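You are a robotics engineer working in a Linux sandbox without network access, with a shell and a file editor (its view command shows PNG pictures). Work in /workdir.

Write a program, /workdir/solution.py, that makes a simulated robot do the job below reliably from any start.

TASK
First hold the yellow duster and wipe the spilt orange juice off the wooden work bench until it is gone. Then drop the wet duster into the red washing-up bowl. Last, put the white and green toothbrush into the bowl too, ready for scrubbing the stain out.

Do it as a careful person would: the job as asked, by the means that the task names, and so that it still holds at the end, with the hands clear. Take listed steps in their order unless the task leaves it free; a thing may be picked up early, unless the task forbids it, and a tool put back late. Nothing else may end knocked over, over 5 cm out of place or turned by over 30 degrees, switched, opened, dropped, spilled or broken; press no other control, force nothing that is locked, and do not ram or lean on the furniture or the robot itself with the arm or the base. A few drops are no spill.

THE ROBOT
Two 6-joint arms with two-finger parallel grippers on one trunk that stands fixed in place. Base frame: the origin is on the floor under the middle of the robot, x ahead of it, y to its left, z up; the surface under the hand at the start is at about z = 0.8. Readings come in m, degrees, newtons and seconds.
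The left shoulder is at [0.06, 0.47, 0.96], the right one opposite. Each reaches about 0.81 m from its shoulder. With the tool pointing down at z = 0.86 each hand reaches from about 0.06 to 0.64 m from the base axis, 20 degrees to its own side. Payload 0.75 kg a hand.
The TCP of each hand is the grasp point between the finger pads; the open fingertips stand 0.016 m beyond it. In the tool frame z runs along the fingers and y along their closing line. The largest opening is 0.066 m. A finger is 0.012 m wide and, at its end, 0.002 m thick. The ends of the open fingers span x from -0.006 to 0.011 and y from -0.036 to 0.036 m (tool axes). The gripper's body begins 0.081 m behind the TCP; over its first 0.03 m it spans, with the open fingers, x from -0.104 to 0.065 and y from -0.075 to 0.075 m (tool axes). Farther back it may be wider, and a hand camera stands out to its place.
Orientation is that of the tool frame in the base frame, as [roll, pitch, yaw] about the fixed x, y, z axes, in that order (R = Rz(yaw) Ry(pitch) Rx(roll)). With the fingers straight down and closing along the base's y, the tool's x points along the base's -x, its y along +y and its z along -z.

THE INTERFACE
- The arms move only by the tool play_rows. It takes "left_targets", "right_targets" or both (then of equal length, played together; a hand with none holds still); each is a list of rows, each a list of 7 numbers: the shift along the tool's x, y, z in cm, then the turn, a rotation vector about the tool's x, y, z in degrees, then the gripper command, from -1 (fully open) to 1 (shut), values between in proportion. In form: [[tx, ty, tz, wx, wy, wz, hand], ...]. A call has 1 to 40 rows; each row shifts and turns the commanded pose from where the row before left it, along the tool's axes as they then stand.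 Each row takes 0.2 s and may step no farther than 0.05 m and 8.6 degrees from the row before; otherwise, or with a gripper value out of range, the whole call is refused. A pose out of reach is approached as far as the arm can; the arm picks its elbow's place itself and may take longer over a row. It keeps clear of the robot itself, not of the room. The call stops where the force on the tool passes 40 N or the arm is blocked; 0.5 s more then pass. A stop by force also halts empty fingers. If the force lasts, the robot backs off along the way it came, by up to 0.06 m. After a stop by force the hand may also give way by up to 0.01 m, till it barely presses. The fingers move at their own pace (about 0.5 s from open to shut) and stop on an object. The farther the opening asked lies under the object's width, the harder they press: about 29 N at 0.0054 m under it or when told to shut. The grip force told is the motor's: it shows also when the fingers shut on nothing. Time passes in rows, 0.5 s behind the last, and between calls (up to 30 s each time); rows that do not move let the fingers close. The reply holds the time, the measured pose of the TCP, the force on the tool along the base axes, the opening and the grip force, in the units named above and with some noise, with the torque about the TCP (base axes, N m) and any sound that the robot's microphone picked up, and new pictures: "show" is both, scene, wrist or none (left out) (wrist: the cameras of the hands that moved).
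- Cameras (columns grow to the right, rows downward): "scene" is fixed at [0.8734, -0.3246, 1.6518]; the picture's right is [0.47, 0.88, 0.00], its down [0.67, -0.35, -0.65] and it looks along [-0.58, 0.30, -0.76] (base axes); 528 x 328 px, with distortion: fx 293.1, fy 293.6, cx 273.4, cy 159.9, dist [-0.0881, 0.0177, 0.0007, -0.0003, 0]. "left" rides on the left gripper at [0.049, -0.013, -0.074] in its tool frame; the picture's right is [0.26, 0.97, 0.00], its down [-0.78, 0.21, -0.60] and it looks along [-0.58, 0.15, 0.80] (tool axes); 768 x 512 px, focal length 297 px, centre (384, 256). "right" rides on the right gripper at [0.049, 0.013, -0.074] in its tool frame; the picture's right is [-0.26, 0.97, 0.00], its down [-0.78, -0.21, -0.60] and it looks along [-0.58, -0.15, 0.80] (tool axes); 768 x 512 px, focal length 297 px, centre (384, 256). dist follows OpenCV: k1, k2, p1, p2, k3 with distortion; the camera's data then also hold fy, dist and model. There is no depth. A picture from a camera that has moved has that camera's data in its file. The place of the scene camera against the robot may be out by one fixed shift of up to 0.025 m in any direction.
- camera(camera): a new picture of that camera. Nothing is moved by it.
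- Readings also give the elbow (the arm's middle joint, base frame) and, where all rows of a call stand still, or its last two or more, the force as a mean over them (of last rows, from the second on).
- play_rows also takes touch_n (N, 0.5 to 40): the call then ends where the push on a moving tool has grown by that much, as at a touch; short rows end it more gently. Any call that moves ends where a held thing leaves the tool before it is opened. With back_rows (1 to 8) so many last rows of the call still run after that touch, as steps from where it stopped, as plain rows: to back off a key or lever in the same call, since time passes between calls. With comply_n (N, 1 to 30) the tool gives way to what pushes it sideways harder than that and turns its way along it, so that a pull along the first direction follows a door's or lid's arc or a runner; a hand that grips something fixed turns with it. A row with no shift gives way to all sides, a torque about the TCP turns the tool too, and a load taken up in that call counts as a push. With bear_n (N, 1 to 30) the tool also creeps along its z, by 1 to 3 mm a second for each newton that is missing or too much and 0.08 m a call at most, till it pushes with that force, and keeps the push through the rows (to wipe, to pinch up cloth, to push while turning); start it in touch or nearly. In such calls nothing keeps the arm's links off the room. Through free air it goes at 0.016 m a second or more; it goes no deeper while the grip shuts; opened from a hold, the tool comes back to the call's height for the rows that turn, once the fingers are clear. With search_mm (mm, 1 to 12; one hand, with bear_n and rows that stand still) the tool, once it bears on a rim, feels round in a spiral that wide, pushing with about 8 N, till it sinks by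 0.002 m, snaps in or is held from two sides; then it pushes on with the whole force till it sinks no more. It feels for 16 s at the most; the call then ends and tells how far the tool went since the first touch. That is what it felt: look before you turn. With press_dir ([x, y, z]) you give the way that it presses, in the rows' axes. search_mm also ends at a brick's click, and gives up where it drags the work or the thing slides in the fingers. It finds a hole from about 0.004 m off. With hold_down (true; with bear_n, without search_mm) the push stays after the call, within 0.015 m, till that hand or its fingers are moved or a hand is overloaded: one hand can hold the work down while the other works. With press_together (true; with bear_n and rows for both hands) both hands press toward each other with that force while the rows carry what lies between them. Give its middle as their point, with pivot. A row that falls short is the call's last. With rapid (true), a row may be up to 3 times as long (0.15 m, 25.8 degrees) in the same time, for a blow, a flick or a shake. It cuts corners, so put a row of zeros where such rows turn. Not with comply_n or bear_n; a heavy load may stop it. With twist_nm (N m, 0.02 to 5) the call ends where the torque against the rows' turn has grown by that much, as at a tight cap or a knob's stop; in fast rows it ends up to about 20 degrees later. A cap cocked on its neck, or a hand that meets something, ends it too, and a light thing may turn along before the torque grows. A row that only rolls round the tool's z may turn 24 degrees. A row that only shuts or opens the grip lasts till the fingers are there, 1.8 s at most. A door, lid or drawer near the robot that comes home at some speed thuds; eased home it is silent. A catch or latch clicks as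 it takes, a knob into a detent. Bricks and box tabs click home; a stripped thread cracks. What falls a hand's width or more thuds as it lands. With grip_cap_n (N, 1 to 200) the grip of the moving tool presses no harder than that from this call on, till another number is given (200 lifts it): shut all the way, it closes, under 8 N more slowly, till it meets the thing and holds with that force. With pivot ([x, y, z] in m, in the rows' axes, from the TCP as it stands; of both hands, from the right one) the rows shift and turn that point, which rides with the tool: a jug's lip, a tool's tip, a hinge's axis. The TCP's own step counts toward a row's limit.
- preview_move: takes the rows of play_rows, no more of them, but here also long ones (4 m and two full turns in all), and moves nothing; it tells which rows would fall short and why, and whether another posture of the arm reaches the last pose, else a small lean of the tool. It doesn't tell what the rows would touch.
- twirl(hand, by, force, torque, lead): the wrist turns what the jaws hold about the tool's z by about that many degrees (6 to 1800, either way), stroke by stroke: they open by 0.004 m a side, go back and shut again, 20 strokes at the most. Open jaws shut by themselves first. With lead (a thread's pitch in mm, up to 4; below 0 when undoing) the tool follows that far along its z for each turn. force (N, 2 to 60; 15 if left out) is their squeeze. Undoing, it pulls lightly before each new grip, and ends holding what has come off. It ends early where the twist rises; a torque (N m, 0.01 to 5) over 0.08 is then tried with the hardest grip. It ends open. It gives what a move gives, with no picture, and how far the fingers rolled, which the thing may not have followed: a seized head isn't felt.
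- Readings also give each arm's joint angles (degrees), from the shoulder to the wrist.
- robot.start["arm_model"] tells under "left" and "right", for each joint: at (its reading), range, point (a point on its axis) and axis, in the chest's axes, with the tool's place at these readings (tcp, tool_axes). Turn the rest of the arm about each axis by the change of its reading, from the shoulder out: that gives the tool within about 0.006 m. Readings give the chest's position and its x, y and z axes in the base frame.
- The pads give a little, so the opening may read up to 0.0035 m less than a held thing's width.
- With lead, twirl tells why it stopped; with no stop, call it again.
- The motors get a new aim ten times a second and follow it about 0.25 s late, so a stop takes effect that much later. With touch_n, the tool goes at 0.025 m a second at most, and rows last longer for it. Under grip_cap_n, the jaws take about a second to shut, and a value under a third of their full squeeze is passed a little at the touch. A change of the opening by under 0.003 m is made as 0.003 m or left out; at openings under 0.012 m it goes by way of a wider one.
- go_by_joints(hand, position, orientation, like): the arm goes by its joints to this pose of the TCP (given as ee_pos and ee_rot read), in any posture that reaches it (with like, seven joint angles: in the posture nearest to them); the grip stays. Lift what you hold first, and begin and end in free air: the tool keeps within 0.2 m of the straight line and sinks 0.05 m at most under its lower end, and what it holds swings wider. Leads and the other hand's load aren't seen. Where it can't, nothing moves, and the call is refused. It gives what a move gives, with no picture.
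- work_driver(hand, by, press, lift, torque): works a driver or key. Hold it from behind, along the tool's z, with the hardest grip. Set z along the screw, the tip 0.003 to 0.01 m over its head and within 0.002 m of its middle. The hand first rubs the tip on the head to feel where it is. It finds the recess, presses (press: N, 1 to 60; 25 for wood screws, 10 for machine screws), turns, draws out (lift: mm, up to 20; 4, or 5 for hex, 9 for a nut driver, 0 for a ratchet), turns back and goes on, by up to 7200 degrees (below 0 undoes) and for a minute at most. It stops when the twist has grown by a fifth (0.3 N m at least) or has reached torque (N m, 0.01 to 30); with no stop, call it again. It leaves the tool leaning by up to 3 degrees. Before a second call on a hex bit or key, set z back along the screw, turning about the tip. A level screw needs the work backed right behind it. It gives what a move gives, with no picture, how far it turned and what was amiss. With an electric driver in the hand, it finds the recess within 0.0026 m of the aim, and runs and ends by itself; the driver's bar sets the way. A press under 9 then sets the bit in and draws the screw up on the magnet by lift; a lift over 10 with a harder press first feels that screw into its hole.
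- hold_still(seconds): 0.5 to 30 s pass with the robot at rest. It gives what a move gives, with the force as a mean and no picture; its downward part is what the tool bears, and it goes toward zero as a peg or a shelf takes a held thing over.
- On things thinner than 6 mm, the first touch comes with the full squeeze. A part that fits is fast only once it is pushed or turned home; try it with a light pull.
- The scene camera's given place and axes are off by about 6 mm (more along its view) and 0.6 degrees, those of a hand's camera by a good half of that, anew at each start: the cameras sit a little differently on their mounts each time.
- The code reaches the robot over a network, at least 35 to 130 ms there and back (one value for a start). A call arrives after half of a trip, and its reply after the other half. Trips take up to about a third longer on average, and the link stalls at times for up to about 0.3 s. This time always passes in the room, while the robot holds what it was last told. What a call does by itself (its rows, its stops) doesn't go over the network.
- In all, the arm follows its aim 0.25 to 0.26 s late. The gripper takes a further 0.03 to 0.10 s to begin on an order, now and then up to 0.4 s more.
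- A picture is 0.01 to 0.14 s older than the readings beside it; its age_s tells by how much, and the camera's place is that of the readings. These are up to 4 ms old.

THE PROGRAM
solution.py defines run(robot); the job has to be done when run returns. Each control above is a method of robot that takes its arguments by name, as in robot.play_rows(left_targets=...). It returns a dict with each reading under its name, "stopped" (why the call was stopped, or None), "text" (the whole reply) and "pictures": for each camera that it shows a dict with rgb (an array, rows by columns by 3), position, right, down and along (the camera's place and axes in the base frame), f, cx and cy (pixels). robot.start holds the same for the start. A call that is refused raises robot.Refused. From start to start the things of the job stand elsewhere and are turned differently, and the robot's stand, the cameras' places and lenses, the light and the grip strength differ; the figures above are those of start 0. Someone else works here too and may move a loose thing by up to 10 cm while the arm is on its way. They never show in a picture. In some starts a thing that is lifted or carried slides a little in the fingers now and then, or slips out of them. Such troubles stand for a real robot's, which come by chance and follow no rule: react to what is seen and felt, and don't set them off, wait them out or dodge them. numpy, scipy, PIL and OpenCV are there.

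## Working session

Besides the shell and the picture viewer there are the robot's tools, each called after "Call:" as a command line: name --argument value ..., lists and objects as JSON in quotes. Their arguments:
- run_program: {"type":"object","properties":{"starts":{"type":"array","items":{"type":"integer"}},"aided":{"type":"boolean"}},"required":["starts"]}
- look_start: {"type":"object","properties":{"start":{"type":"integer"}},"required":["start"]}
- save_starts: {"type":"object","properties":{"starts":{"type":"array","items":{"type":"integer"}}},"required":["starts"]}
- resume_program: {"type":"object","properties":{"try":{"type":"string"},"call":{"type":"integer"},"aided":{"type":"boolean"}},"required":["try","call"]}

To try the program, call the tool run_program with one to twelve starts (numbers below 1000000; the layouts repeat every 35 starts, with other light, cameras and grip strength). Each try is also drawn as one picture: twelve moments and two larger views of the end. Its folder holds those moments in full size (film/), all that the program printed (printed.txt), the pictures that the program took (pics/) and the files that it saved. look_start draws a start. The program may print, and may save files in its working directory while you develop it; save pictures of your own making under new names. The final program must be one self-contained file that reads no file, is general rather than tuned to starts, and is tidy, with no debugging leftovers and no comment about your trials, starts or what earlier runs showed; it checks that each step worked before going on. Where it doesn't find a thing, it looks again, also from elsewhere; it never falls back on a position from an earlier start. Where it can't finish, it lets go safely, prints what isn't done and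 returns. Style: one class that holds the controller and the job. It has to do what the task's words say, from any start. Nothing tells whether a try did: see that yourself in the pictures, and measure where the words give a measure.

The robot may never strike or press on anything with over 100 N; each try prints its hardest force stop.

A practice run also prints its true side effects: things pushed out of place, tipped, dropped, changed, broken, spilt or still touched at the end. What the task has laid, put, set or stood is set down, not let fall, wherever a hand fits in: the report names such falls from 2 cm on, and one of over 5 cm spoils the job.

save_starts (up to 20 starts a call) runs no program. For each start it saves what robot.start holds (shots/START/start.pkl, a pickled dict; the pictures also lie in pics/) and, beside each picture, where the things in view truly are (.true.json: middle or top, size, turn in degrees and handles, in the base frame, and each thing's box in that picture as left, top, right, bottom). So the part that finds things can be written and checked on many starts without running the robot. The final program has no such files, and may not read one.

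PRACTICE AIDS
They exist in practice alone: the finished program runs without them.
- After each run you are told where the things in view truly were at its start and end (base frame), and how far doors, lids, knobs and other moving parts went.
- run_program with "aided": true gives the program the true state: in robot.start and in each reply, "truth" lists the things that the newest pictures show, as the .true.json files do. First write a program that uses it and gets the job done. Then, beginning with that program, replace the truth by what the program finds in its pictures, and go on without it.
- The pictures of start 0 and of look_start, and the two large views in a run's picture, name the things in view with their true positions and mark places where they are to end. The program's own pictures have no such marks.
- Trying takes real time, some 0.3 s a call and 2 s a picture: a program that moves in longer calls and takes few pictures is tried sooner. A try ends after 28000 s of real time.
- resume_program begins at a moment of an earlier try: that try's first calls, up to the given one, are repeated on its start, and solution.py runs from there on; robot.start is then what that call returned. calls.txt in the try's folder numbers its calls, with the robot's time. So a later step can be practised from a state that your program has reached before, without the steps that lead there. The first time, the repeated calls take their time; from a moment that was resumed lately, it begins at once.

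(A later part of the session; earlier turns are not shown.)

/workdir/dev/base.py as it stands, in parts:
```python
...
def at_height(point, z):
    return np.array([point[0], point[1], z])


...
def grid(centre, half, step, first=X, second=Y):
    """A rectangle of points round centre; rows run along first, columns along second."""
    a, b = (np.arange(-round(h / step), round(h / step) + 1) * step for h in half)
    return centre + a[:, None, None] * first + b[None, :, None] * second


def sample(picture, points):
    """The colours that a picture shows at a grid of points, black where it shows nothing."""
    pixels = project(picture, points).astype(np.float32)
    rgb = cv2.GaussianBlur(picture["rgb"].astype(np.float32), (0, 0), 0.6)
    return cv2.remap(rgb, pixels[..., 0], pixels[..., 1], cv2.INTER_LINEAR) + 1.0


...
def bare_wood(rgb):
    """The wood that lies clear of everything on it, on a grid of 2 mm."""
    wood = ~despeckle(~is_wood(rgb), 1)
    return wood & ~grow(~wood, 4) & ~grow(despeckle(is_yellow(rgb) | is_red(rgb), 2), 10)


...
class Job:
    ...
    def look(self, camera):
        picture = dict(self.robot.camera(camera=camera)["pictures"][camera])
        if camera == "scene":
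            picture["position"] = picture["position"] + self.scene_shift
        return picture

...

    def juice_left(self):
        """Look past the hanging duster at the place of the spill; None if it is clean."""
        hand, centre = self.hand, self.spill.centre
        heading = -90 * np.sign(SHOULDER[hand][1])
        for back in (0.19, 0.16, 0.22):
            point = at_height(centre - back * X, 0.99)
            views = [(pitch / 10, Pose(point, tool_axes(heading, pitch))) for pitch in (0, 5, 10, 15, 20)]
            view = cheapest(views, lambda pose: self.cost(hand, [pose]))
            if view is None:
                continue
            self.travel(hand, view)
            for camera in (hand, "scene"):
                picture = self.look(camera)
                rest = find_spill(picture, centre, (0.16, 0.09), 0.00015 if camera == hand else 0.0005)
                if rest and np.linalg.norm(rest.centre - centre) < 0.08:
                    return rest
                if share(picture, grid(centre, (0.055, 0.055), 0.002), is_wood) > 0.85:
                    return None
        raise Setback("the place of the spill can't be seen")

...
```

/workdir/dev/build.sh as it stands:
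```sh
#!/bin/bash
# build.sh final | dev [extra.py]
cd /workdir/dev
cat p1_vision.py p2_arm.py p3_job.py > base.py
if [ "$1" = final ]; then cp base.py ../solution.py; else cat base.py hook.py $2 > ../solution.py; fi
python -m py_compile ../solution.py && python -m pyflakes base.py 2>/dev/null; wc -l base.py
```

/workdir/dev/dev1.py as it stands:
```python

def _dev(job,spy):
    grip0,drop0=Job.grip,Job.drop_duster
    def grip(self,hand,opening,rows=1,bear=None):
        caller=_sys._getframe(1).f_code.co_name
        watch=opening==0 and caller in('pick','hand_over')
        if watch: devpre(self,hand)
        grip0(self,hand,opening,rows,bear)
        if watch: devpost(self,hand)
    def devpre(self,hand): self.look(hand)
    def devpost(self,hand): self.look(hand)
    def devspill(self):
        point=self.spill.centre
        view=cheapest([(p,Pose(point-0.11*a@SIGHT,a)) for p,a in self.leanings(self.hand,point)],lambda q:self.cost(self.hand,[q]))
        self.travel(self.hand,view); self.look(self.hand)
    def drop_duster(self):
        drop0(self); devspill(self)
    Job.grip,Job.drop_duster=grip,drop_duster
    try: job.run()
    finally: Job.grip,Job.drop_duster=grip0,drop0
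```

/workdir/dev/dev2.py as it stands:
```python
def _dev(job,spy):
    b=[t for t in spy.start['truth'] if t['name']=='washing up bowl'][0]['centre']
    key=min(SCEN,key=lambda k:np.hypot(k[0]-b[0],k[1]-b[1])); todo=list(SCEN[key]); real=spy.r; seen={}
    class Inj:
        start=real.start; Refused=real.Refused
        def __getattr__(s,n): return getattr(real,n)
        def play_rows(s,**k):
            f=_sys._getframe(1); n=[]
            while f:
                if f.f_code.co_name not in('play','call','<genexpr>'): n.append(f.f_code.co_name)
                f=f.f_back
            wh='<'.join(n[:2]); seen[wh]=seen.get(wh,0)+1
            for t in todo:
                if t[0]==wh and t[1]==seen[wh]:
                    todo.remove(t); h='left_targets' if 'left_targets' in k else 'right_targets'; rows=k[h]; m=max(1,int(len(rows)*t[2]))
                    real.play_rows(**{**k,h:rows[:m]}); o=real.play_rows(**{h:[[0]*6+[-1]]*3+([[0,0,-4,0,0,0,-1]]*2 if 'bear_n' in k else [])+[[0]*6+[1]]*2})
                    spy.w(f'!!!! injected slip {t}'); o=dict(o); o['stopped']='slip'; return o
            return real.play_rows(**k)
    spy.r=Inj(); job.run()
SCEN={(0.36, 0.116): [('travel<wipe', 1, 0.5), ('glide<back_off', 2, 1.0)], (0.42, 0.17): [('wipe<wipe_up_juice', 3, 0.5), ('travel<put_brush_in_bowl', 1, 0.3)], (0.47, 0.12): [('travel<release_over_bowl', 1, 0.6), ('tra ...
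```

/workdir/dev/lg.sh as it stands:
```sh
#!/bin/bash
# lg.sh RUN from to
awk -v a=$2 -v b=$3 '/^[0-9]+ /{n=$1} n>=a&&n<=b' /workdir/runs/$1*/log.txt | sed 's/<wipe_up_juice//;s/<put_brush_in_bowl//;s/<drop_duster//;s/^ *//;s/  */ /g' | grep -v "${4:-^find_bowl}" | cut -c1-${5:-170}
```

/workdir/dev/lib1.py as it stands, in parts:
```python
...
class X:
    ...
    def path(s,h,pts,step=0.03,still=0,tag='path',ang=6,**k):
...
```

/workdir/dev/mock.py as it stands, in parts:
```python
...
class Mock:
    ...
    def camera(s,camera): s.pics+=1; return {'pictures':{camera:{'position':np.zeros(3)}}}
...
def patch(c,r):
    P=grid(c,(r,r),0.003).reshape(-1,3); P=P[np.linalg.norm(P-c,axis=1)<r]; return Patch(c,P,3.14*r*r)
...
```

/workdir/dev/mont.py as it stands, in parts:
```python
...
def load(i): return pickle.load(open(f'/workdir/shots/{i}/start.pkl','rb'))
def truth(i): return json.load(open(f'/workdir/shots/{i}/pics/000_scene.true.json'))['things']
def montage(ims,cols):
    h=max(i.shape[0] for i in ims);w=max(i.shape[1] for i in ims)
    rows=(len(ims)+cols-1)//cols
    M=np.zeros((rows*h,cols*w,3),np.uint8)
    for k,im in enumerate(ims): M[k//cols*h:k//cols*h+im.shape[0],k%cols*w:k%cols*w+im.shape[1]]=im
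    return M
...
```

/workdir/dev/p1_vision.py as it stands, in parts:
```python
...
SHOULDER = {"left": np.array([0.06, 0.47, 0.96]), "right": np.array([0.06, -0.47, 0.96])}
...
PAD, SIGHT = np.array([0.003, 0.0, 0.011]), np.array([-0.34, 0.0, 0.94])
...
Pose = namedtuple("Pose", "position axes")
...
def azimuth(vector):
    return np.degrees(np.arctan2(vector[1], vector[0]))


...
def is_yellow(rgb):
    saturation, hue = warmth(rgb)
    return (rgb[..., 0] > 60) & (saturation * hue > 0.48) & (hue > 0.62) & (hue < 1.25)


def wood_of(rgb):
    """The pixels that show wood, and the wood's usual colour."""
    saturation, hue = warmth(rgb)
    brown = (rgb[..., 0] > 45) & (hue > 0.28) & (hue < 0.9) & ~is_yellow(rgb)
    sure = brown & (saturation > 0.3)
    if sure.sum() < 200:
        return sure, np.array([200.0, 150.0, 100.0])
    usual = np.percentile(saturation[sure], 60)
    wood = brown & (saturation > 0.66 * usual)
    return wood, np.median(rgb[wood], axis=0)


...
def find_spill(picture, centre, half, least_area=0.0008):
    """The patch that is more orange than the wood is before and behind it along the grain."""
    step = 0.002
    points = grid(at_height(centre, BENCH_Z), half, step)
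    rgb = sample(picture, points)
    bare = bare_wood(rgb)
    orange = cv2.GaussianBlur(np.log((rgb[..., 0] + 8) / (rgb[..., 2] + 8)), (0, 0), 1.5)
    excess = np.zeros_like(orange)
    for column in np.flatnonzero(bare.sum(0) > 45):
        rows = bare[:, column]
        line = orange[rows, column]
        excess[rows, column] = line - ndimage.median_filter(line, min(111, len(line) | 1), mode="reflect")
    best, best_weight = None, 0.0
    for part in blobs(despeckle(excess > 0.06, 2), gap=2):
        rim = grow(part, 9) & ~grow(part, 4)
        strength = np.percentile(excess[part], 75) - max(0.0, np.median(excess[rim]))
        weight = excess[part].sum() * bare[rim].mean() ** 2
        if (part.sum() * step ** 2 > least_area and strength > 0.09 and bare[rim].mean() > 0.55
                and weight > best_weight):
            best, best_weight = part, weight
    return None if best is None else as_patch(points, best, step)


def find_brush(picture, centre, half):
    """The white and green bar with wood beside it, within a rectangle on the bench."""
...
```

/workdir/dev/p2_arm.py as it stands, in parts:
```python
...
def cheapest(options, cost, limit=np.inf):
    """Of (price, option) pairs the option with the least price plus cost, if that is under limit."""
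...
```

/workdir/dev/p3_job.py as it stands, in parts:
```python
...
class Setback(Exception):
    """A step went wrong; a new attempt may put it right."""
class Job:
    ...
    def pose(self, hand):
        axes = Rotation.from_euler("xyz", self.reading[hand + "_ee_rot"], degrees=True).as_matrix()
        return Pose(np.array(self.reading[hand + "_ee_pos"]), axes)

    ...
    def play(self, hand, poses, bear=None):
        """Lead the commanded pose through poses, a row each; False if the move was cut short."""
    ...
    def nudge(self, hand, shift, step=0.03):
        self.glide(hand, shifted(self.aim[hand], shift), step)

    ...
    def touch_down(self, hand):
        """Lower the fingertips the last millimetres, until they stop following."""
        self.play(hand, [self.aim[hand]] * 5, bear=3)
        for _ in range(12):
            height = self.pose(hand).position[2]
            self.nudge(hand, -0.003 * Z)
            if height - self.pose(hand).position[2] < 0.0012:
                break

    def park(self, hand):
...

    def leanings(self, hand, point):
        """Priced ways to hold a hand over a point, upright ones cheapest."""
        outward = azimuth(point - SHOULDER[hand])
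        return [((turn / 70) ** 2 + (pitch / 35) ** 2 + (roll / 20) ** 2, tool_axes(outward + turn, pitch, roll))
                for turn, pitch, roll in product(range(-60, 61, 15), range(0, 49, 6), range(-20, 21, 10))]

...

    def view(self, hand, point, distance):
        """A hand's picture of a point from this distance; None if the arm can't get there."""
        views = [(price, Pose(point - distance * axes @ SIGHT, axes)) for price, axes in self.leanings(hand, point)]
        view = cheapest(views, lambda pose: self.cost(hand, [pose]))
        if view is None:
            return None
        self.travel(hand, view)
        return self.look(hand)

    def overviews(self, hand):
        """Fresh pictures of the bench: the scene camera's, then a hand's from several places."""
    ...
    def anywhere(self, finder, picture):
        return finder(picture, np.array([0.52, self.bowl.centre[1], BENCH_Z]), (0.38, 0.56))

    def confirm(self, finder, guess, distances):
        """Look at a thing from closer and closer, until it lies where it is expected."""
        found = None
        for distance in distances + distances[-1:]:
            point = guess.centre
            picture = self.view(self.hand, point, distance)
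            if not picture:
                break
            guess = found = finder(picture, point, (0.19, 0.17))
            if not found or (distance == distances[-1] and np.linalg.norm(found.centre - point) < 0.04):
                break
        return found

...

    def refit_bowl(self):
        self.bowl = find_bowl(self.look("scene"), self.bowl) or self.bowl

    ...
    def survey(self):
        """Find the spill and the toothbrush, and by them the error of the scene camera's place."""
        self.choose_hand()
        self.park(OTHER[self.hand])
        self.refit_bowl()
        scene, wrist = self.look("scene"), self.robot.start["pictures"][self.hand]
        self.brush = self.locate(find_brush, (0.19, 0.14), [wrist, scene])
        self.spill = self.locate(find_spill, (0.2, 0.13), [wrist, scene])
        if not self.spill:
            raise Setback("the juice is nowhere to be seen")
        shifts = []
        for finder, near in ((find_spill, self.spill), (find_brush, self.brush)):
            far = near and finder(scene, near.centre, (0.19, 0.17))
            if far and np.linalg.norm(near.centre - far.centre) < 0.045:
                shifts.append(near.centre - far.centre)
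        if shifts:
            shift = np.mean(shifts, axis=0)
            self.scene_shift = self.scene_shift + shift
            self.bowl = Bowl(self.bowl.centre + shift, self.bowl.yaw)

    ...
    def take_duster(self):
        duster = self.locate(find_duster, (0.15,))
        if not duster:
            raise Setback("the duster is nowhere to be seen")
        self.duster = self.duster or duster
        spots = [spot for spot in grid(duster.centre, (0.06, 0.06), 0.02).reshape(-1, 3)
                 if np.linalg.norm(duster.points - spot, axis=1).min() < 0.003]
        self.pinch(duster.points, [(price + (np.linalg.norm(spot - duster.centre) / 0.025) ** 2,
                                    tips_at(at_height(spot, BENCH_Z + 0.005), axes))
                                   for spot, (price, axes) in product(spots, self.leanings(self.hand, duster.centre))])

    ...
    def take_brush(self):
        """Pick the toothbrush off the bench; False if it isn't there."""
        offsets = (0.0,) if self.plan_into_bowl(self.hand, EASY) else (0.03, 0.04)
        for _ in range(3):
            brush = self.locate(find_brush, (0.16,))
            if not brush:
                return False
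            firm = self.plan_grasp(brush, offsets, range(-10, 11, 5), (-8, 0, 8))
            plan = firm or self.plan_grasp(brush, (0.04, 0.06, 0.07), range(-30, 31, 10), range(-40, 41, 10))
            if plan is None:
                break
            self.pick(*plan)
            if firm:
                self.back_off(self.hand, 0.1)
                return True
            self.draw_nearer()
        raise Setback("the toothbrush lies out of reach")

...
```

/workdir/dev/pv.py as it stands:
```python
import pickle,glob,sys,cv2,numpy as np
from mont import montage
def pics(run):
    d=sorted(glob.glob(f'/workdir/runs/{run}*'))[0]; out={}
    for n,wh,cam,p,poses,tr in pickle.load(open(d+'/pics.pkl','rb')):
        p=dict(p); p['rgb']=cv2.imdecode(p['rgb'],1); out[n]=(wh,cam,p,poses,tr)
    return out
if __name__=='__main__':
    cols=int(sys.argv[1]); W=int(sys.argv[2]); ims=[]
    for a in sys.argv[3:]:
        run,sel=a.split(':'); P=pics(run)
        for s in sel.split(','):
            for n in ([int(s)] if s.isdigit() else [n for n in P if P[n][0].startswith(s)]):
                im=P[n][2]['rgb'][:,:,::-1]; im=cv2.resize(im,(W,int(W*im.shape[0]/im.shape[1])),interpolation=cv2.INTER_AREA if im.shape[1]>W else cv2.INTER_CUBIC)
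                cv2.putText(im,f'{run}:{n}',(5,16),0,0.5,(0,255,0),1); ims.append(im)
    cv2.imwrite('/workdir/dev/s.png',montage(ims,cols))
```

```bash
cd /workdir/dev; sed -i '/^SCEN=/d' dev2.py; python - <<'E'
import sys; sys.path.insert(0,'/workdir/dev')
import mont
S={3:[('travel<release_over_bowl',1,0.6),('glide<back_off',3,1.0)],
   10:[('travel<release_over_bowl',1,0.6),('travel<hand_over',1,0.9)],
   7:[('travel<release_over_bowl',1,0.45)],
   25:[('travel<release_over_bowl',1,0.55),('travel<attempt',1,0.5)]}
o={tuple([t for t in mont.truth(s) if t['name']=='washing up bowl'][0]['centre'][:2]):v for s,v in S.items()}
open('/workdir/dev/dev2.py','a').write('SCEN='+repr(o)+'\n'); print(o)
E
sed -i "s/('travel<attempt', 1, 0.5)/('travel<put_brush_in_bowl', 1, 0.5)/" dev2.py; ./build.sh dev dev2.py
```

```text
{(0.548, 0.175): [('travel<release_over_bowl', 1, 0.6), ('glide<back_off', 3, 1.0)], (0.47, 0.12): [('travel<release_over_bowl', 1, 0.6), ('travel<hand_over', 1, 0.9)], (0.42, 0.17): [('travel<release_over_bowl', 1, 0.45)], (0.42, 0.77): [('travel<release_over_bowl', 1, 0.55), ('travel<attempt', 1, 0.5)]}
1123 base.py
```

Call:
run_program --starts '[38,45,77,60]' --aided true

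```text
start 38: the program ran to its end; ended at 203 s after 143 calls; force stops 1, the hardest at 40 N; side effects: none; picture: runs/011_start38/film.png
truly, at the start (base frame, m): yellow duster middle [0.391, -0.093, 0.814], its own corners [[0.494, -0.061, 0.802], [0.468, -0.13, 0.81], [0.276, -0.159, 0.788], [0.376, 0.003, 0.801]], 32% lying open; washing up bowl middle [0.548, 0.175, 0.875], turned -179.0 degrees; old toothbrush middle [0.699, -0.198, 0.808], turned -1.0 degrees; clothes peg middle [0.37, 0.41, 0.805], turned -111.0 degrees
truly, at the end (base frame, m): yellow duster middle [0.539, 0.119, 0.83], its own corners [[0.536, 0.08, 0.826], [0.537, 0.064, 0.837], [0.53, 0.062, 0.825], [0.528, 0.172, 0.807]], 23% lying open; washing up bowl middle [0.548, 0.175, 0.875], turned -179.0 degrees; old toothbrush middle [0.582, 0.176, 0.851], turned 178.0 degrees
truly, parts that move: left bench drawer slides from 0 (shut) to 320 (open) mm: 0 at the start, 0 to 0 on the way, 0 at the end; middle bench drawer slides from 0 (shut) to 320 (open) mm: 0 at the start, 0 to 0 on the way, 0 at the end
[54 t81.1] Done: wipe up the juice
[57 t87.2] Setback: the duster is not in the fingers
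[70 t103.5] Setback: the duster has missed the bowl
[79 t119.0] Done: drop the duster into the bowl
[97 t136.4] Setback: the fingers have missed the toothbrush
[138 t197.7] Done: put the toothbrush into the bowl

start 45: the program ran to its end; ended at 205 s after 140 calls; force stops 0; side effects: none; picture: runs/011_start45/film.png
truly, at the start (base frame, m): yellow duster middle [0.341, -0.143, 0.814], its own corners [[0.444, -0.111, 0.802], [0.418, -0.18, 0.81], [0.226, -0.209, 0.788], [0.326, -0.047, 0.801]], 32% lying open; washing up bowl middle [0.47, 0.12, 0.875], turned -90.0 degrees; old toothbrush middle [0.679, -0.233, 0.808], turned 169.0 degrees; clothes peg middle [0.32, 0.36, 0.805], turned -111.0 degrees; clothes peg middle [0.39, 0.356, 0.805], turned -103.0 degrees
truly, at the end (base frame, m): washing up bowl middle [0.471, 0.121, 0.875], turned -90.0 degrees; old toothbrush middle [0.505, 0.109, 0.852], turned -62.0 degrees
truly, parts that move: left bench drawer slides from 0 (shut) to 320 (open) mm: 0 at the start, 0 to 0 on the way, 0 at the end; middle bench drawer slides from 0 (shut) to 320 (open) mm: 0 at the start, 0 to 0 on the way, 0 at the end
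[54 t85.9] Done: wipe up the juice
[57 t93.6] Setback: the duster is not in the fingers
[70 t110.3] Setback: the duster has missed the bowl
[79 t120.5] Done: drop the duster into the bowl
[95 t142.6] Setback: the toothbrush has slipped out
[135 t200.1] Done: put the toothbrush into the bowl

start 77: the program ran to its end; ended at 215 s after 155 calls; force stops 0; side effects: none; picture: runs/011_start77/film.png
truly, at the start (base frame, m): yellow duster middle [0.291, -0.093, 0.814], its own corners [[0.394, -0.061, 0.802], [0.368, -0.13, 0.81], [0.176, -0.159, 0.788], [0.276, 0.003, 0.801]], 32% lying open; washing up bowl middle [0.42, 0.17, 0.875], turned -90.0 degrees; old toothbrush middle [0.485, -0.226, 0.808], turned 15.0 degrees; clothes peg middle [0.27, 0.41, 0.805], turned -111.0 degrees; clothes peg middle [0.34, 0.406, 0.805], turned -103.0 degrees
truly, at the end (base frame, m): yellow duster middle [0.413, 0.184, 0.826], its own corners [[0.47, 0.253, 0.811], [0.447, 0.143, 0.809], [0.433, 0.118, 0.807], [0.383, 0.232, 0.807]], 22% lying open; washing up bowl middle [0.42, 0.17, 0.875], turned -90.0 degrees; old toothbrush middle [0.451, 0.17, 0.851], turned 127.0 degrees; clothes peg middle [0.27, 0.41, 0.805], turned -111.0 degrees; clothes peg middle [0.34, 0.406, 0.805], turned -103.0 degrees; clothes peg middle [0.41, 0.402, 0.805], turned -75.0 degrees
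truly, parts that move: left bench drawer slides from 0 (shut) to 320 (open) mm: 0 at the start, 0 to 0 on the way, 0 at the end
[52 t87.2] Done: wipe up the juice
[55 t93.9] Setback: the duster is not in the fingers
[68 t113.4] Setback: the duster has missed the bowl
[77 t123.4] Done: drop the duster into the bowl
[83 t130.4] Setback: the toothbrush is no longer where it was seen
[109 t154.2] Setback: the toothbrush has slipped out
[151 t210.3] Done: put the toothbrush into the bowl

start 60: the program ran to its end; ended at 190 s after 193 calls; force stops 0; side effects: none; picture: runs/011_start60/film.png
truly, at the start (base frame, m): yellow duster middle [0.291, 0.507, 0.814], its own corners [[0.394, 0.539, 0.802], [0.368, 0.47, 0.81], [0.176, 0.441, 0.788], [0.276, 0.603, 0.801]], 32% lying open; washing up bowl middle [0.42, 0.77, 0.875], turned -90.0 degrees; old toothbrush middle [0.634, 0.498, 0.808], turned -75.0 degrees
truly, at the end (base frame, m): yellow duster middle [0.291, 0.507, 0.814], its own corners [[0.394, 0.539, 0.802], [0.368, 0.47, 0.81], [0.176, 0.441, 0.788], [0.276, 0.603, 0.801]], 32% lying open; washing up bowl middle [0.42, 0.77, 0.875], turned -90.0 degrees; old toothbrush middle [0.634, 0.498, 0.808], turned -75.0 degrees
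truly, parts that move: left bench drawer slides from 0 (shut) to 320 (open) mm: 0 at the start, 0 to 0 on the way, 0 at the end; middle bench drawer slides from 0 (shut) to 320 (open) mm: 0 at the start, 0 to 0 on the way, 0 at the end
[30 t31.6] Setback: the juice is nowhere to be seen
[61 t61.2] Setback: the juice is nowhere to be seen
[94 t94.5] Setback: the juice is nowhere to be seen
[125 t124.5] Setback: the juice is nowhere to be seen
[156 t154.6] Setback: the juice is nowhere to be seen
[187 t184.3] Setback: the juice is nowhere to be seen
[193 t190.2] NOT done: wipe up the juice
[193 t190.2] NOT done: drop the duster into the bowl
[193 t190.2] NOT done: put the toothbrush into the bowl
```

```bash
cd /workdir/dev; ./lg.sh 011_start60 1 16 "cheapest" 130; n=$(grep "STOP=stopped" ../runs/011_start38/log.txt | head -1 | cut -d' ' -f1); echo; ./lg.sh 011_start38 $((n-2)) $((n+1)) cheapest 150; echo;  ./lg.sh 011_start38 82 97 "^share" 130; python - <<'E'
import pv,cv2,glob
from mont import montage
P=pv.pics('011_start60'); ims=[]
for n in list(P)[:14]:
    wh,cam,p,_,_=P[n]
    if n in (3,) : continue
    im=cv2.resize(p['rgb'][:,:,::-1],(512,341)); cv2.putText(im,f'{n} {wh[:20]}',(5,16),0,0.5,(0,255,0),1); ims.append(im)
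cv2.imwrite('s.png',montage(ims[:9],3))
E
```

```text
1 travel<park<survey R4 t1.6 [302,-470,1109] F[10,0,8] w66.0 q[0,-27,107,0,91,0]
2 refit_bowl<survey scene
find_bowl -> Bowl([0.423 0.771],91)
3 survey<_dev scene
find_brush -> Brush([0.625 0.494 0.806],103)
4 travel<view<confirm L7 t5.3 [538,488,978] F[-18,-1,-4] w66.0 q[-2,21,77,0,77,0]
5 view<confirm<locate left
find_brush -> Brush([0.629 0.51 0.806],104)
6 travel<view<confirm L3 t7.1 [566,502,932] F[-19,-2,-2] w66.0 q[-4,28,74,0,72,0]
7 view<confirm<locate left
find_brush -> Brush([0.627 0.523 0.806],104)
find_spill -> Patch([0.523 0.522],13cm2)
8 travel<view<confirm L4 t9.1 [461,513,979] F[17,1,1] w66.0 q[-6,10,92,0,78,0]
9 view<confirm<locate left
find_spill -> None
find_spill -> Patch([0.532 0.504],45cm2)
10 travel<view<confirm L2 t10.4 [463,500,984] F[-11,0,-6] w66.0 q[-4,10,91,0,79,0]
11 view<confirm<locate left
find_spill -> None
12 overviews<locate<survey scene
find_spill -> Patch([0.534 0.504],41cm2)
13 travel<view<confirm L2 t11.9 [464,499,986] F[-14,1,-5] w66.0 q[-4,10,91,0,79,0]
14 view<confirm<locate left
find_spill -> None
15 travel<overviews<locate L4 t13.5 [459,610,1104] F[-1,-1,-9] w66.0 q[-20,4,77,0,86,0]
16 overviews<locate<survey left
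find_spill -> None

45 wipe<_dev R6b t68.5 [644,-130,817] F[-21,-7,9] w6.3 q[26,52,64,34,24,-30]
46 wipe<_dev R6b t70.2 [576,-140,815] F[16,3,4] w6.1 q[30,41,88,59,12,-53]
47 wipe<_dev R7b t71.3 [583,-133,816] F[15,7,-3] w6.1 q[30,42,85,52,13,-46] STOP=stopped in row 3 (right hand): the force on the tool passed its limit
48 wipe<_dev R4b t72.7 [568,-89,819] F[-15,-10,10] w6.1 q[35,44,81,26,12,-17]

82 travel<view<confirm R12 t123.9 [604,-233,926] F[5,3,6] w66.1 q[23,34,69,0,53,0]
83 view<confirm<locate right
find_brush -> Brush([ 0.715 -0.196 0.806],1)
cheapest -> (Brush([ 0.715 -0.196 0.806],1),(0.04, 35, 5, 0))
84 travel<pick<take_brush R8 t126.6 [619,-201,895] F[6,2,6] w66.1 q[29,37,73,-19,38,42]
85 retrace<pick<take_brush right
trace_brush -> (Brush([ 0.723 -0.188 0.806],1),0.22)
86 glide<pick<take_brush R2 t127.6 [641,-189,849] F[-21,-11,2] w43.9 q[29,47,65,-19,38,42]
87 retrace<pick<take_brush right
trace_brush -> (Brush([ 0.722 -0.188 0.806],1),0.222)
88 glide<settle<pick R1 t128.5 [641,-190,842] F[12,8,2] w43.9 q[29,47,66,-21,35,44]
89 glide<settle<pick R1 t129.3 [636,-195,833] F[19,11,-4] w43.9 q[29,47,68,-22,35,45]
90 glide<settle<pick R1 t130.1 [635,-194,838] F[17,9,-8] w43.9 q[30,46,68,-22,35,45]
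91 glide<nudge<pick R2 t131.1 [656,-185,852] F[-23,-14,2] w43.9 q[29,49,60,-20,38,42]
92 glide<settle<pick R1 t131.9 [657,-189,852] F[-24,-13,2] w43.9 q[29,49,60,-19,39,41]
93 touch_down<pick<take_brush R5b t133.4 [658,-189,841] F[-6,-3,5] w43.9 q[29,50,60,-20,38,42]
94 glide<nudge<touch_down R1 t134.2 [658,-189,837] F[-8,-4,4] w43.9 q[29,51,60,-20,38,42]
95 glide<nudge<touch_down R1 t135.0 [660,-189,837] F[6,4,6] w43.9 q[29,51,60,-20,37,42]
96 retrace<pick<take_brush right
trace_brush -> (Brush([ 0.715 -0.188 0.806],1),0.206)
97 grip<pick<take_brush R2 t136.4 [659,-189,835] F[-10,-4,3] w0.0 q[29,51,60,-20,37,42]
#### Setback: the fingers have missed the toothbrush
```

View /workdir/dev/s.png

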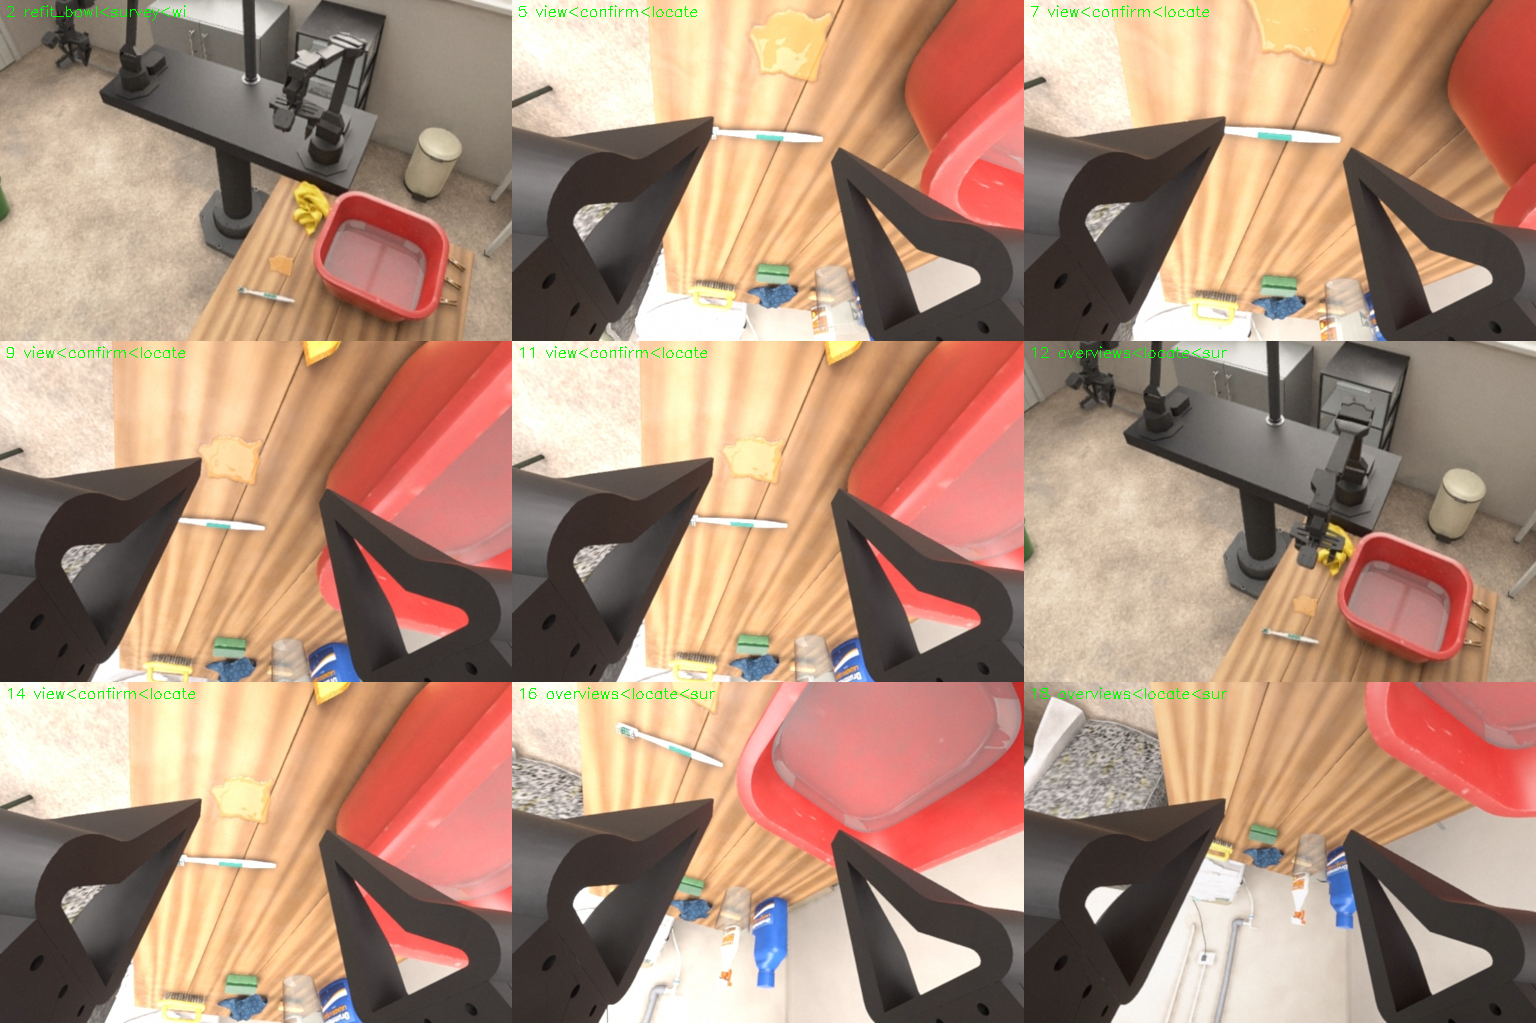

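```bash
cd /workdir/dev; cat > t7.py <<'E'
import pv,base as B,numpy as np,cv2
from mont import montage
from scipy import ndimage
ims=[]
def ex(f,bare):
    f=cv2.GaussianBlur(f,(0,0),1.5); e=np.zeros_like(f)
    for c in np.flatnonzero(bare.sum(0)>45):
        r=bare[:,c]; l=f[r,c]; e[r,c]=l-ndimage.median_filter(l,min(111,len(l)|1),mode='reflect')
    return e
L=[('011_start60',5),('011_start60',9),('011_start60',11),('011_start60',14),('011_start60',2),('008_start55',11),('008_start55',61),('008_start55',52),('007_start25',11),('008_start50',11)]
for run,n in L:
    P=pv.pics(run); 
    D=[t['yellow duster'][0] for _,_,_,_,t in P.values() if 'yellow duster' in t][0]; c=B.at_height(np.array(D)+[0.238,-0.012,0],0.8)
    rgb=B.sample(P[n][2],B.grid(c,(0.19,0.1),0.002)); bare=B.bare_wood(rgb); lg=np.log(rgb+8)
    row=[np.clip(rgb,0,255).astype(np.uint8)[:,:,::-1]]
    for f in (lg[...,0]-lg[...,2],lg[...,1]-lg[...,2],lg[...,1]-0.6*lg[...,2]-0.4*lg[...,0]):
        e=ex(f,bare); im=cv2.cvtColor(np.clip(128+e*600,0,255).astype(np.uint8),cv2.COLOR_GRAY2BGR); im[~bare]=(80,0,0); row.append(im)
    ims.append(np.hstack(row))
    if run=='011_start60': print(n,rgb[95,50].round(),rgb[50,50].round(),rgb[125,50].round())
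cv2.imwrite('s.png',montage(ims,4))
E
python t7.py
```

```text
5 [255. 246. 186.] [1. 1. 1.] [256. 244. 190.]
9 [256. 221. 166.] [255. 207. 159.] [255. 218. 166.]
11 [253. 244. 185.] [256. 227. 174.] [256. 240. 184.]
14 [255. 250. 189.] [256. 232. 178.] [256. 245. 188.]
2 [233. 172. 103.] [226. 181. 137.] [234. 191. 142.]
```

View /workdir/dev/s.png

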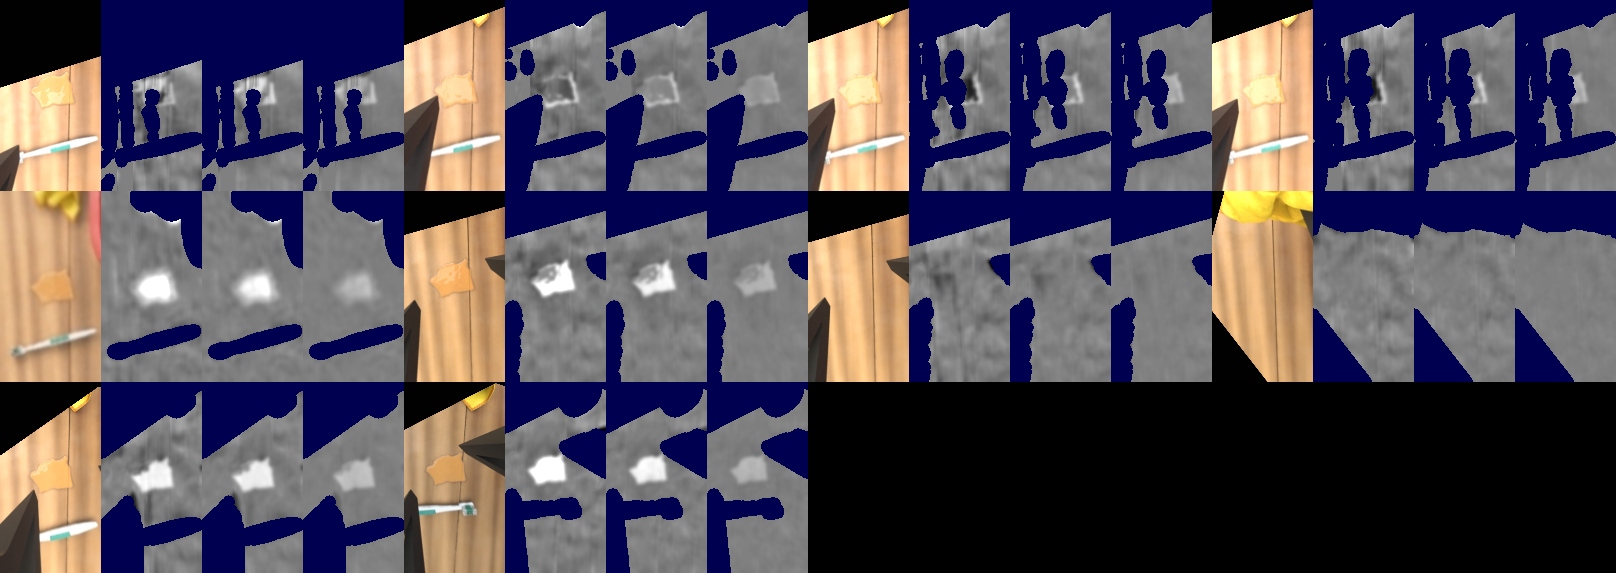

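```bash
cd /workdir/dev; python - <<'E'
def sub(f,a,b):
    s=open(f).read(); assert s.count(a)==1,(f,a,s.count(a)); open(f,'w').write(s.replace(a,b))
V='p1_vision.py'
sub(V,'''    wood = brown & (saturation > 0.66 * usual)
''','''    overexposed = (rgb[..., 0] > 250) & (rgb[..., 1] > 225) & (saturation * hue > 0.12) & ~is_yellow(rgb)
    wood = (brown & (saturation > 0.66 * usual)) | overexposed
''')
E
./build.sh dev dev2.py; cat > t8.py <<'E'
import pv,base as B,numpy as np,cv2,mont,glob,os,inspect,pickle
src=inspect.getsource(B.find_spill)
old="np.log((rgb[..., 0] + 8) / (rgb[..., 2] + 8))"
F={}
for k,new in dict(RB=old,GB="1.25*np.log((rgb[..., 1] + 8) / (rgb[..., 2] + 8))",MX="np.log(rgb+8)@np.float32([0.3,0.85,-1.15])").items():
    ns=dict(B.__dict__); exec(src.replace(old,new),ns); F[k]=ns['find_spill']
data=[]
for s in range(40):
    d=mont.load(s); D=[t for t in mont.truth(s) if t['name']=='yellow duster'][0]['centre']
    data.append((f's{s}','scene',True,d['pictures']['scene'],D))
for d in sorted(glob.glob('../runs/0[01]*/pics.pkl')):
    run=d.split('/')[2]; P=pv.pics(run)
    if not P: continue
    D=[t['yellow duster'][0] for *_,t in P.values() if 'yellow duster' in t][0]
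    for n,(wh,cam,p,_,_) in P.items():
        if n<12 and cam!='scene' and n>7: data.append((f'{run}:{n}','wrist',True,p,D))
        if wh.startswith('juice_left') or 'devspill' in wh: data.append((f'{run}:{n}','after',False,p,D))
        if wh.startswith('refit_bowl<rel'): data.append((f'{run}:{n}','afterscene',False,p,D))
st={}
for name,kind,has,p,D in data:
    c=B.at_height(np.array(D)+[0.238,-0.012,0],0.8); o=[]
    for k,f in F.items():
        if has: r=f(p,c,(0.19,0.17)) if kind=='wrist' else f(p,np.array([0.52,D[1]+0.26,0.8]),(0.38,0.56))
        else:
            r=f(p,c,(0.16,0.09),0.00015 if kind=='after' else 0.0005)
            if r and np.linalg.norm(r.centre-c)>0.08: r=None
        o.append((round(r.area*1e4),round(np.linalg.norm(r.centre-c)*100,1)) if r else None)
        if has and r: st.setdefault((kind,k),[]).append([r.area*1e4,*(r.centre-c)[:2]*100])
    if (has and any(x is None or x[0]<28 or x[1]>3 for x in o)) or (not has and any(o)): print(name,kind,[x and (int(x[0]),float(x[1])) for x in o])
for k,v in st.items(): v=np.array(v); print(k,len(v),v.mean(0).round(1),v.std(0).round(1),np.abs(v).max(0).round(1))
E
python t8.py
```

```text
1124 base.py
s3 scene [(23, 2.3), (22, 2.3), (22, 2.3)]
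s5 scene [(53, 40.2), None, None]
s17 scene [None, None, None]
s21 scene [(46, 3.2), (43, 3.3), (44, 3.3)]
s32 scene [(38, 3.5), (41, 3.2), (41, 3.2)]
s35 scene [(32, 2.3), (27, 2.2), (28, 2.1)]
s36 scene [(34, 3.3), (31, 3.4), (32, 3.4)]
007_start25:9 wrist [(11, 2.0), (16, 1.9), (14, 2.0)]
008_start52:9 wrist [(25, 0.7), (23, 0.7), (23, 0.7)]
008_start52:11 wrist [(23, 0.8), (22, 0.8), (22, 0.8)]
009_start35:9 wrist [(29, 0.2), (27, 0.2), (27, 0.2)]
009_start35:11 wrist [(27, 0.4), (25, 0.4), (26, 0.4)]
009_start45:9 wrist [(29, 1.1), (27, 1.1), (28, 1.1)]
009_start45:11 wrist [(29, 0.7), (27, 0.7), (28, 0.8)]
011_start45:11 wrist [(29, 0.7), (27, 0.8), (27, 0.8)]
011_start60:9 wrist [None, None, None]
011_start60:11 wrist [None, (8, 3.4), None]
('scene', 'RB') 39 [42.2 -0.7  1.1] [6.6 3.6 5.5] [53.3 20.9 34.3]
('scene', 'GB') 38 [39.5 -0.2  0.3] [6.7 1.5 1.3] [47.   3.1  2.6]
('scene', 'MX') 38 [40.1 -0.2  0.3] [6.6 1.5 1.3] [47.4  3.1  2.7]
('wrist', 'RB') 40 [35.9 -0.7  0.4] [7.  0.6 0.7] [45.1  1.9  1.8]
('wrist', 'GB') 41 [33.7 -0.7  0.4] [7.4 0.5 0.9] [43.2  1.8  3.3]
('wrist', 'MX') 40 [34.6 -0.7  0.4] [6.5 0.5 0.7] [43.8  1.8  2. ]
```

```bash
cd /workdir/dev; python - <<'E'
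def sub(f,a,b):
    s=open(f).read(); assert s.count(a)==1,(f,a,s.count(a)); open(f,'w').write(s.replace(a,b))
V,A,J='p1_vision.py','p2_arm.py','p3_job.py'
sub(V,"np.log((rgb[..., 0] + 8) / (rgb[..., 2] + 8))","np.log(rgb + 8) @ [0.3, 0.85, -1.15]")
sub(J,'''        self.play(hand, [self.aim[hand]] * 5, bear=3)
        for _ in range(12):
            height = self.pose(hand).position[2]
            self.nudge(hand, -0.003 * Z)
            if height - self.pose(hand).position[2] < 0.0012:
                break
''','''        for _ in range(4):
            height = self.pose(hand).position[2]
            self.play(hand, [self.aim[hand]] * 5, bear=3)
            if height - self.pose(hand).position[2] < 0.007:
                break
        for _ in range(12):
            height = self.pose(hand).position[2]
            self.nudge(hand, -0.003 * Z)
            if height - self.pose(hand).position[2] < 0.0012:
                break
''')
sub(J,'''    def leanings(self, hand, point):
        """Priced ways to hold a hand over a point, upright ones cheapest."""
        outward = azimuth(point - SHOULDER[hand])
''','''    def leanings(self, hand, point, aside=0):
        """Priced ways to hold a hand over a point; cheapest upright, facing outward or so far aside."""
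        outward = azimuth(point - SHOULDER[hand]) + aside
''')
sub(J,'''    def view(self, hand, point, distance):''','''    def view(self, hand, point, distance, aside=0):''')
sub(J,'''        views = [(price, Pose(point - distance * axes @ SIGHT, axes)) for price, axes in self.leanings(hand, point)]
''','''        views = [(price, Pose(point - distance * axes @ SIGHT, axes))
                 for price, axes in self.leanings(hand, point, aside)]
''')
s=open(J).read()
a=s.index("    def confirm("); b=s.index("    def refit_bowl(")
s=s[:a]+'''    def sightings(self, finder, point, distance):
        """What the working hand's camera finds near a point, from one side after the other."""
        for aside in (0, 50, -50):
            picture = self.view(self.hand, point, distance, aside)
            found = picture and finder(picture, point, (0.19, 0.17))
            if found:
                yield found

    def confirm(self, finder, guess, distance):
        """Look at a thing from nearby, and once more if it lies well off where it was expected."""
        for _ in range(2):
            point = guess.centre
            guess = next(self.sightings(finder, point, distance), None)
            if not guess or np.linalg.norm(guess.centre - point) < 0.04:
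                break
        return guess

    def locate(self, finder, distance, pictures=()):
        """Find a thing on the bench in any overview, and confirm it with the hand's camera."""
        for picture in chain(pictures, self.overviews(self.hand)):
            guess = self.anywhere(finder, picture)
            found = guess and self.confirm(finder, guess, distance)
            if found:
                return found
        return None

'''+s[b:]
a=s.index("        self.brush = self.locate(find_brush, (0.19"); b=s.index("        if shifts:")
s=s[:a]+'''        self.brush = self.locate(find_brush, 0.19, [wrist, scene])
        rough = self.locate(find_spill, 0.2, [scene, wrist]) or self.anywhere(find_spill, scene)
        if not rough:
            raise Setback("the juice is nowhere to be seen")
        # Glare on the juice hides a part of it, and another part from another side.
        patches = [patch for patch in (rough, *self.sightings(find_spill, rough.centre, 0.14))
                   if np.linalg.norm(patch.centre - rough.centre) < 0.06]
        largest = max(patches, key=lambda patch: patch.area)
        self.spill = largest._replace(points=np.vstack([patch.points for patch in patches]))
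        far_spill = find_spill(scene, largest.centre, (0.19, 0.17))
        pairs = [(patch, far_spill) for patch in patches if far_spill and 0.7 < patch.area / far_spill.area < 1.4]
        pairs.append((self.brush, self.brush and find_brush(scene, self.brush.centre, (0.19, 0.17))))
        shifts = [near.centre - far.centre for near, far in pairs
                  if far and np.linalg.norm(near.centre - far.centre) < 0.045]
'''+s[b:]
s=s.replace("self.locate(find_duster, (0.15,))","self.locate(find_duster, 0.15)").replace("self.locate(find_brush, (0.16,))","self.locate(find_brush, 0.16)")
open(J,'w').write(s)
E
./build.sh dev dev1.py;  (OMP_NUM_THREADS=1 python mock.py $(seq 0 17) > a.txt & OMP_NUM_THREADS=1 python mock.py $(seq 18 34) > b.txt; wait); cat a.txt b.txt | cut -d' ' -f1-6,12- | paste - - ; python pv.py 4 384 011_start45:view\<bowl,brush_is 011_start38:view\<bowl
```

```text
1138 base.py
0 t140 cpu3 0.03lay b43 w26 []	1 t139 cpu3 0.03lay b45 w20 []
2 t138 cpu4 0.026lay b43 w23 []	3 t134 cpu4 0.023put_b b33 w12 []
4 t136 cpu4 0.026lay b41 w26 []	5 t136 cpu3 0.02lay b30 w24 []
6 t164 cpu4 0.029lay b34 w15 []	7 t138 cpu3 0.026lay b40 w23 []
8 t140 cpu3 0.03lay b34 w23 []	9 t131 cpu4 0.026lay b33 w12 []
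10 t139 cpu4 0.026lay b43 w24 []	11 t160 cpu4 0.026lay b31 w24 []
12 t137 cpu4 0.026lay b34 w26 []	13 t135 cpu4 0.026lay b20 w20 []
14 t140 cpu3 0.03lay b43 w26 []	15 t136 cpu3 0.031lay b21 w23 []
16 t139 cpu3 0.026lay b40 w23 []	17 t139 cpu4 0.026lay b44 w26 []
18 t139 cpu3 0.03lay b44 w23 []	19 t131 cpu3 0.026lay b30 w21 []
20 t138 cpu4 0.022put_b b50 w27 []	21 t137 cpu3 0.026lay b40 w23 []
22 t138 cpu3 0.021lay b39 w21 []	23 t136 cpu3 0.026lay b43 w23 []
24 t137 cpu3 0.023put_b b41 w19 []	25 t128 cpu3 0.033lay b45 w28 []
26 t136 cpu3 0.03lay b49 w23 []	27 t137 cpu3 0.026lay b41 w23 []
28 t140 cpu3 0.029lay b30 w24 []	29 t139 cpu3 0.023put_b b29 w25 []
30 t138 cpu4 0.026lay b43 w23 []	31 t137 cpu4 0.026lay b49 w23 []
32 t143 cpu4 0.023put_b b43 w23 []	33 t137 cpu4 0.026lay b30 w23 []
34 t138 cpu4 0.026lay b31 w23 []	
```

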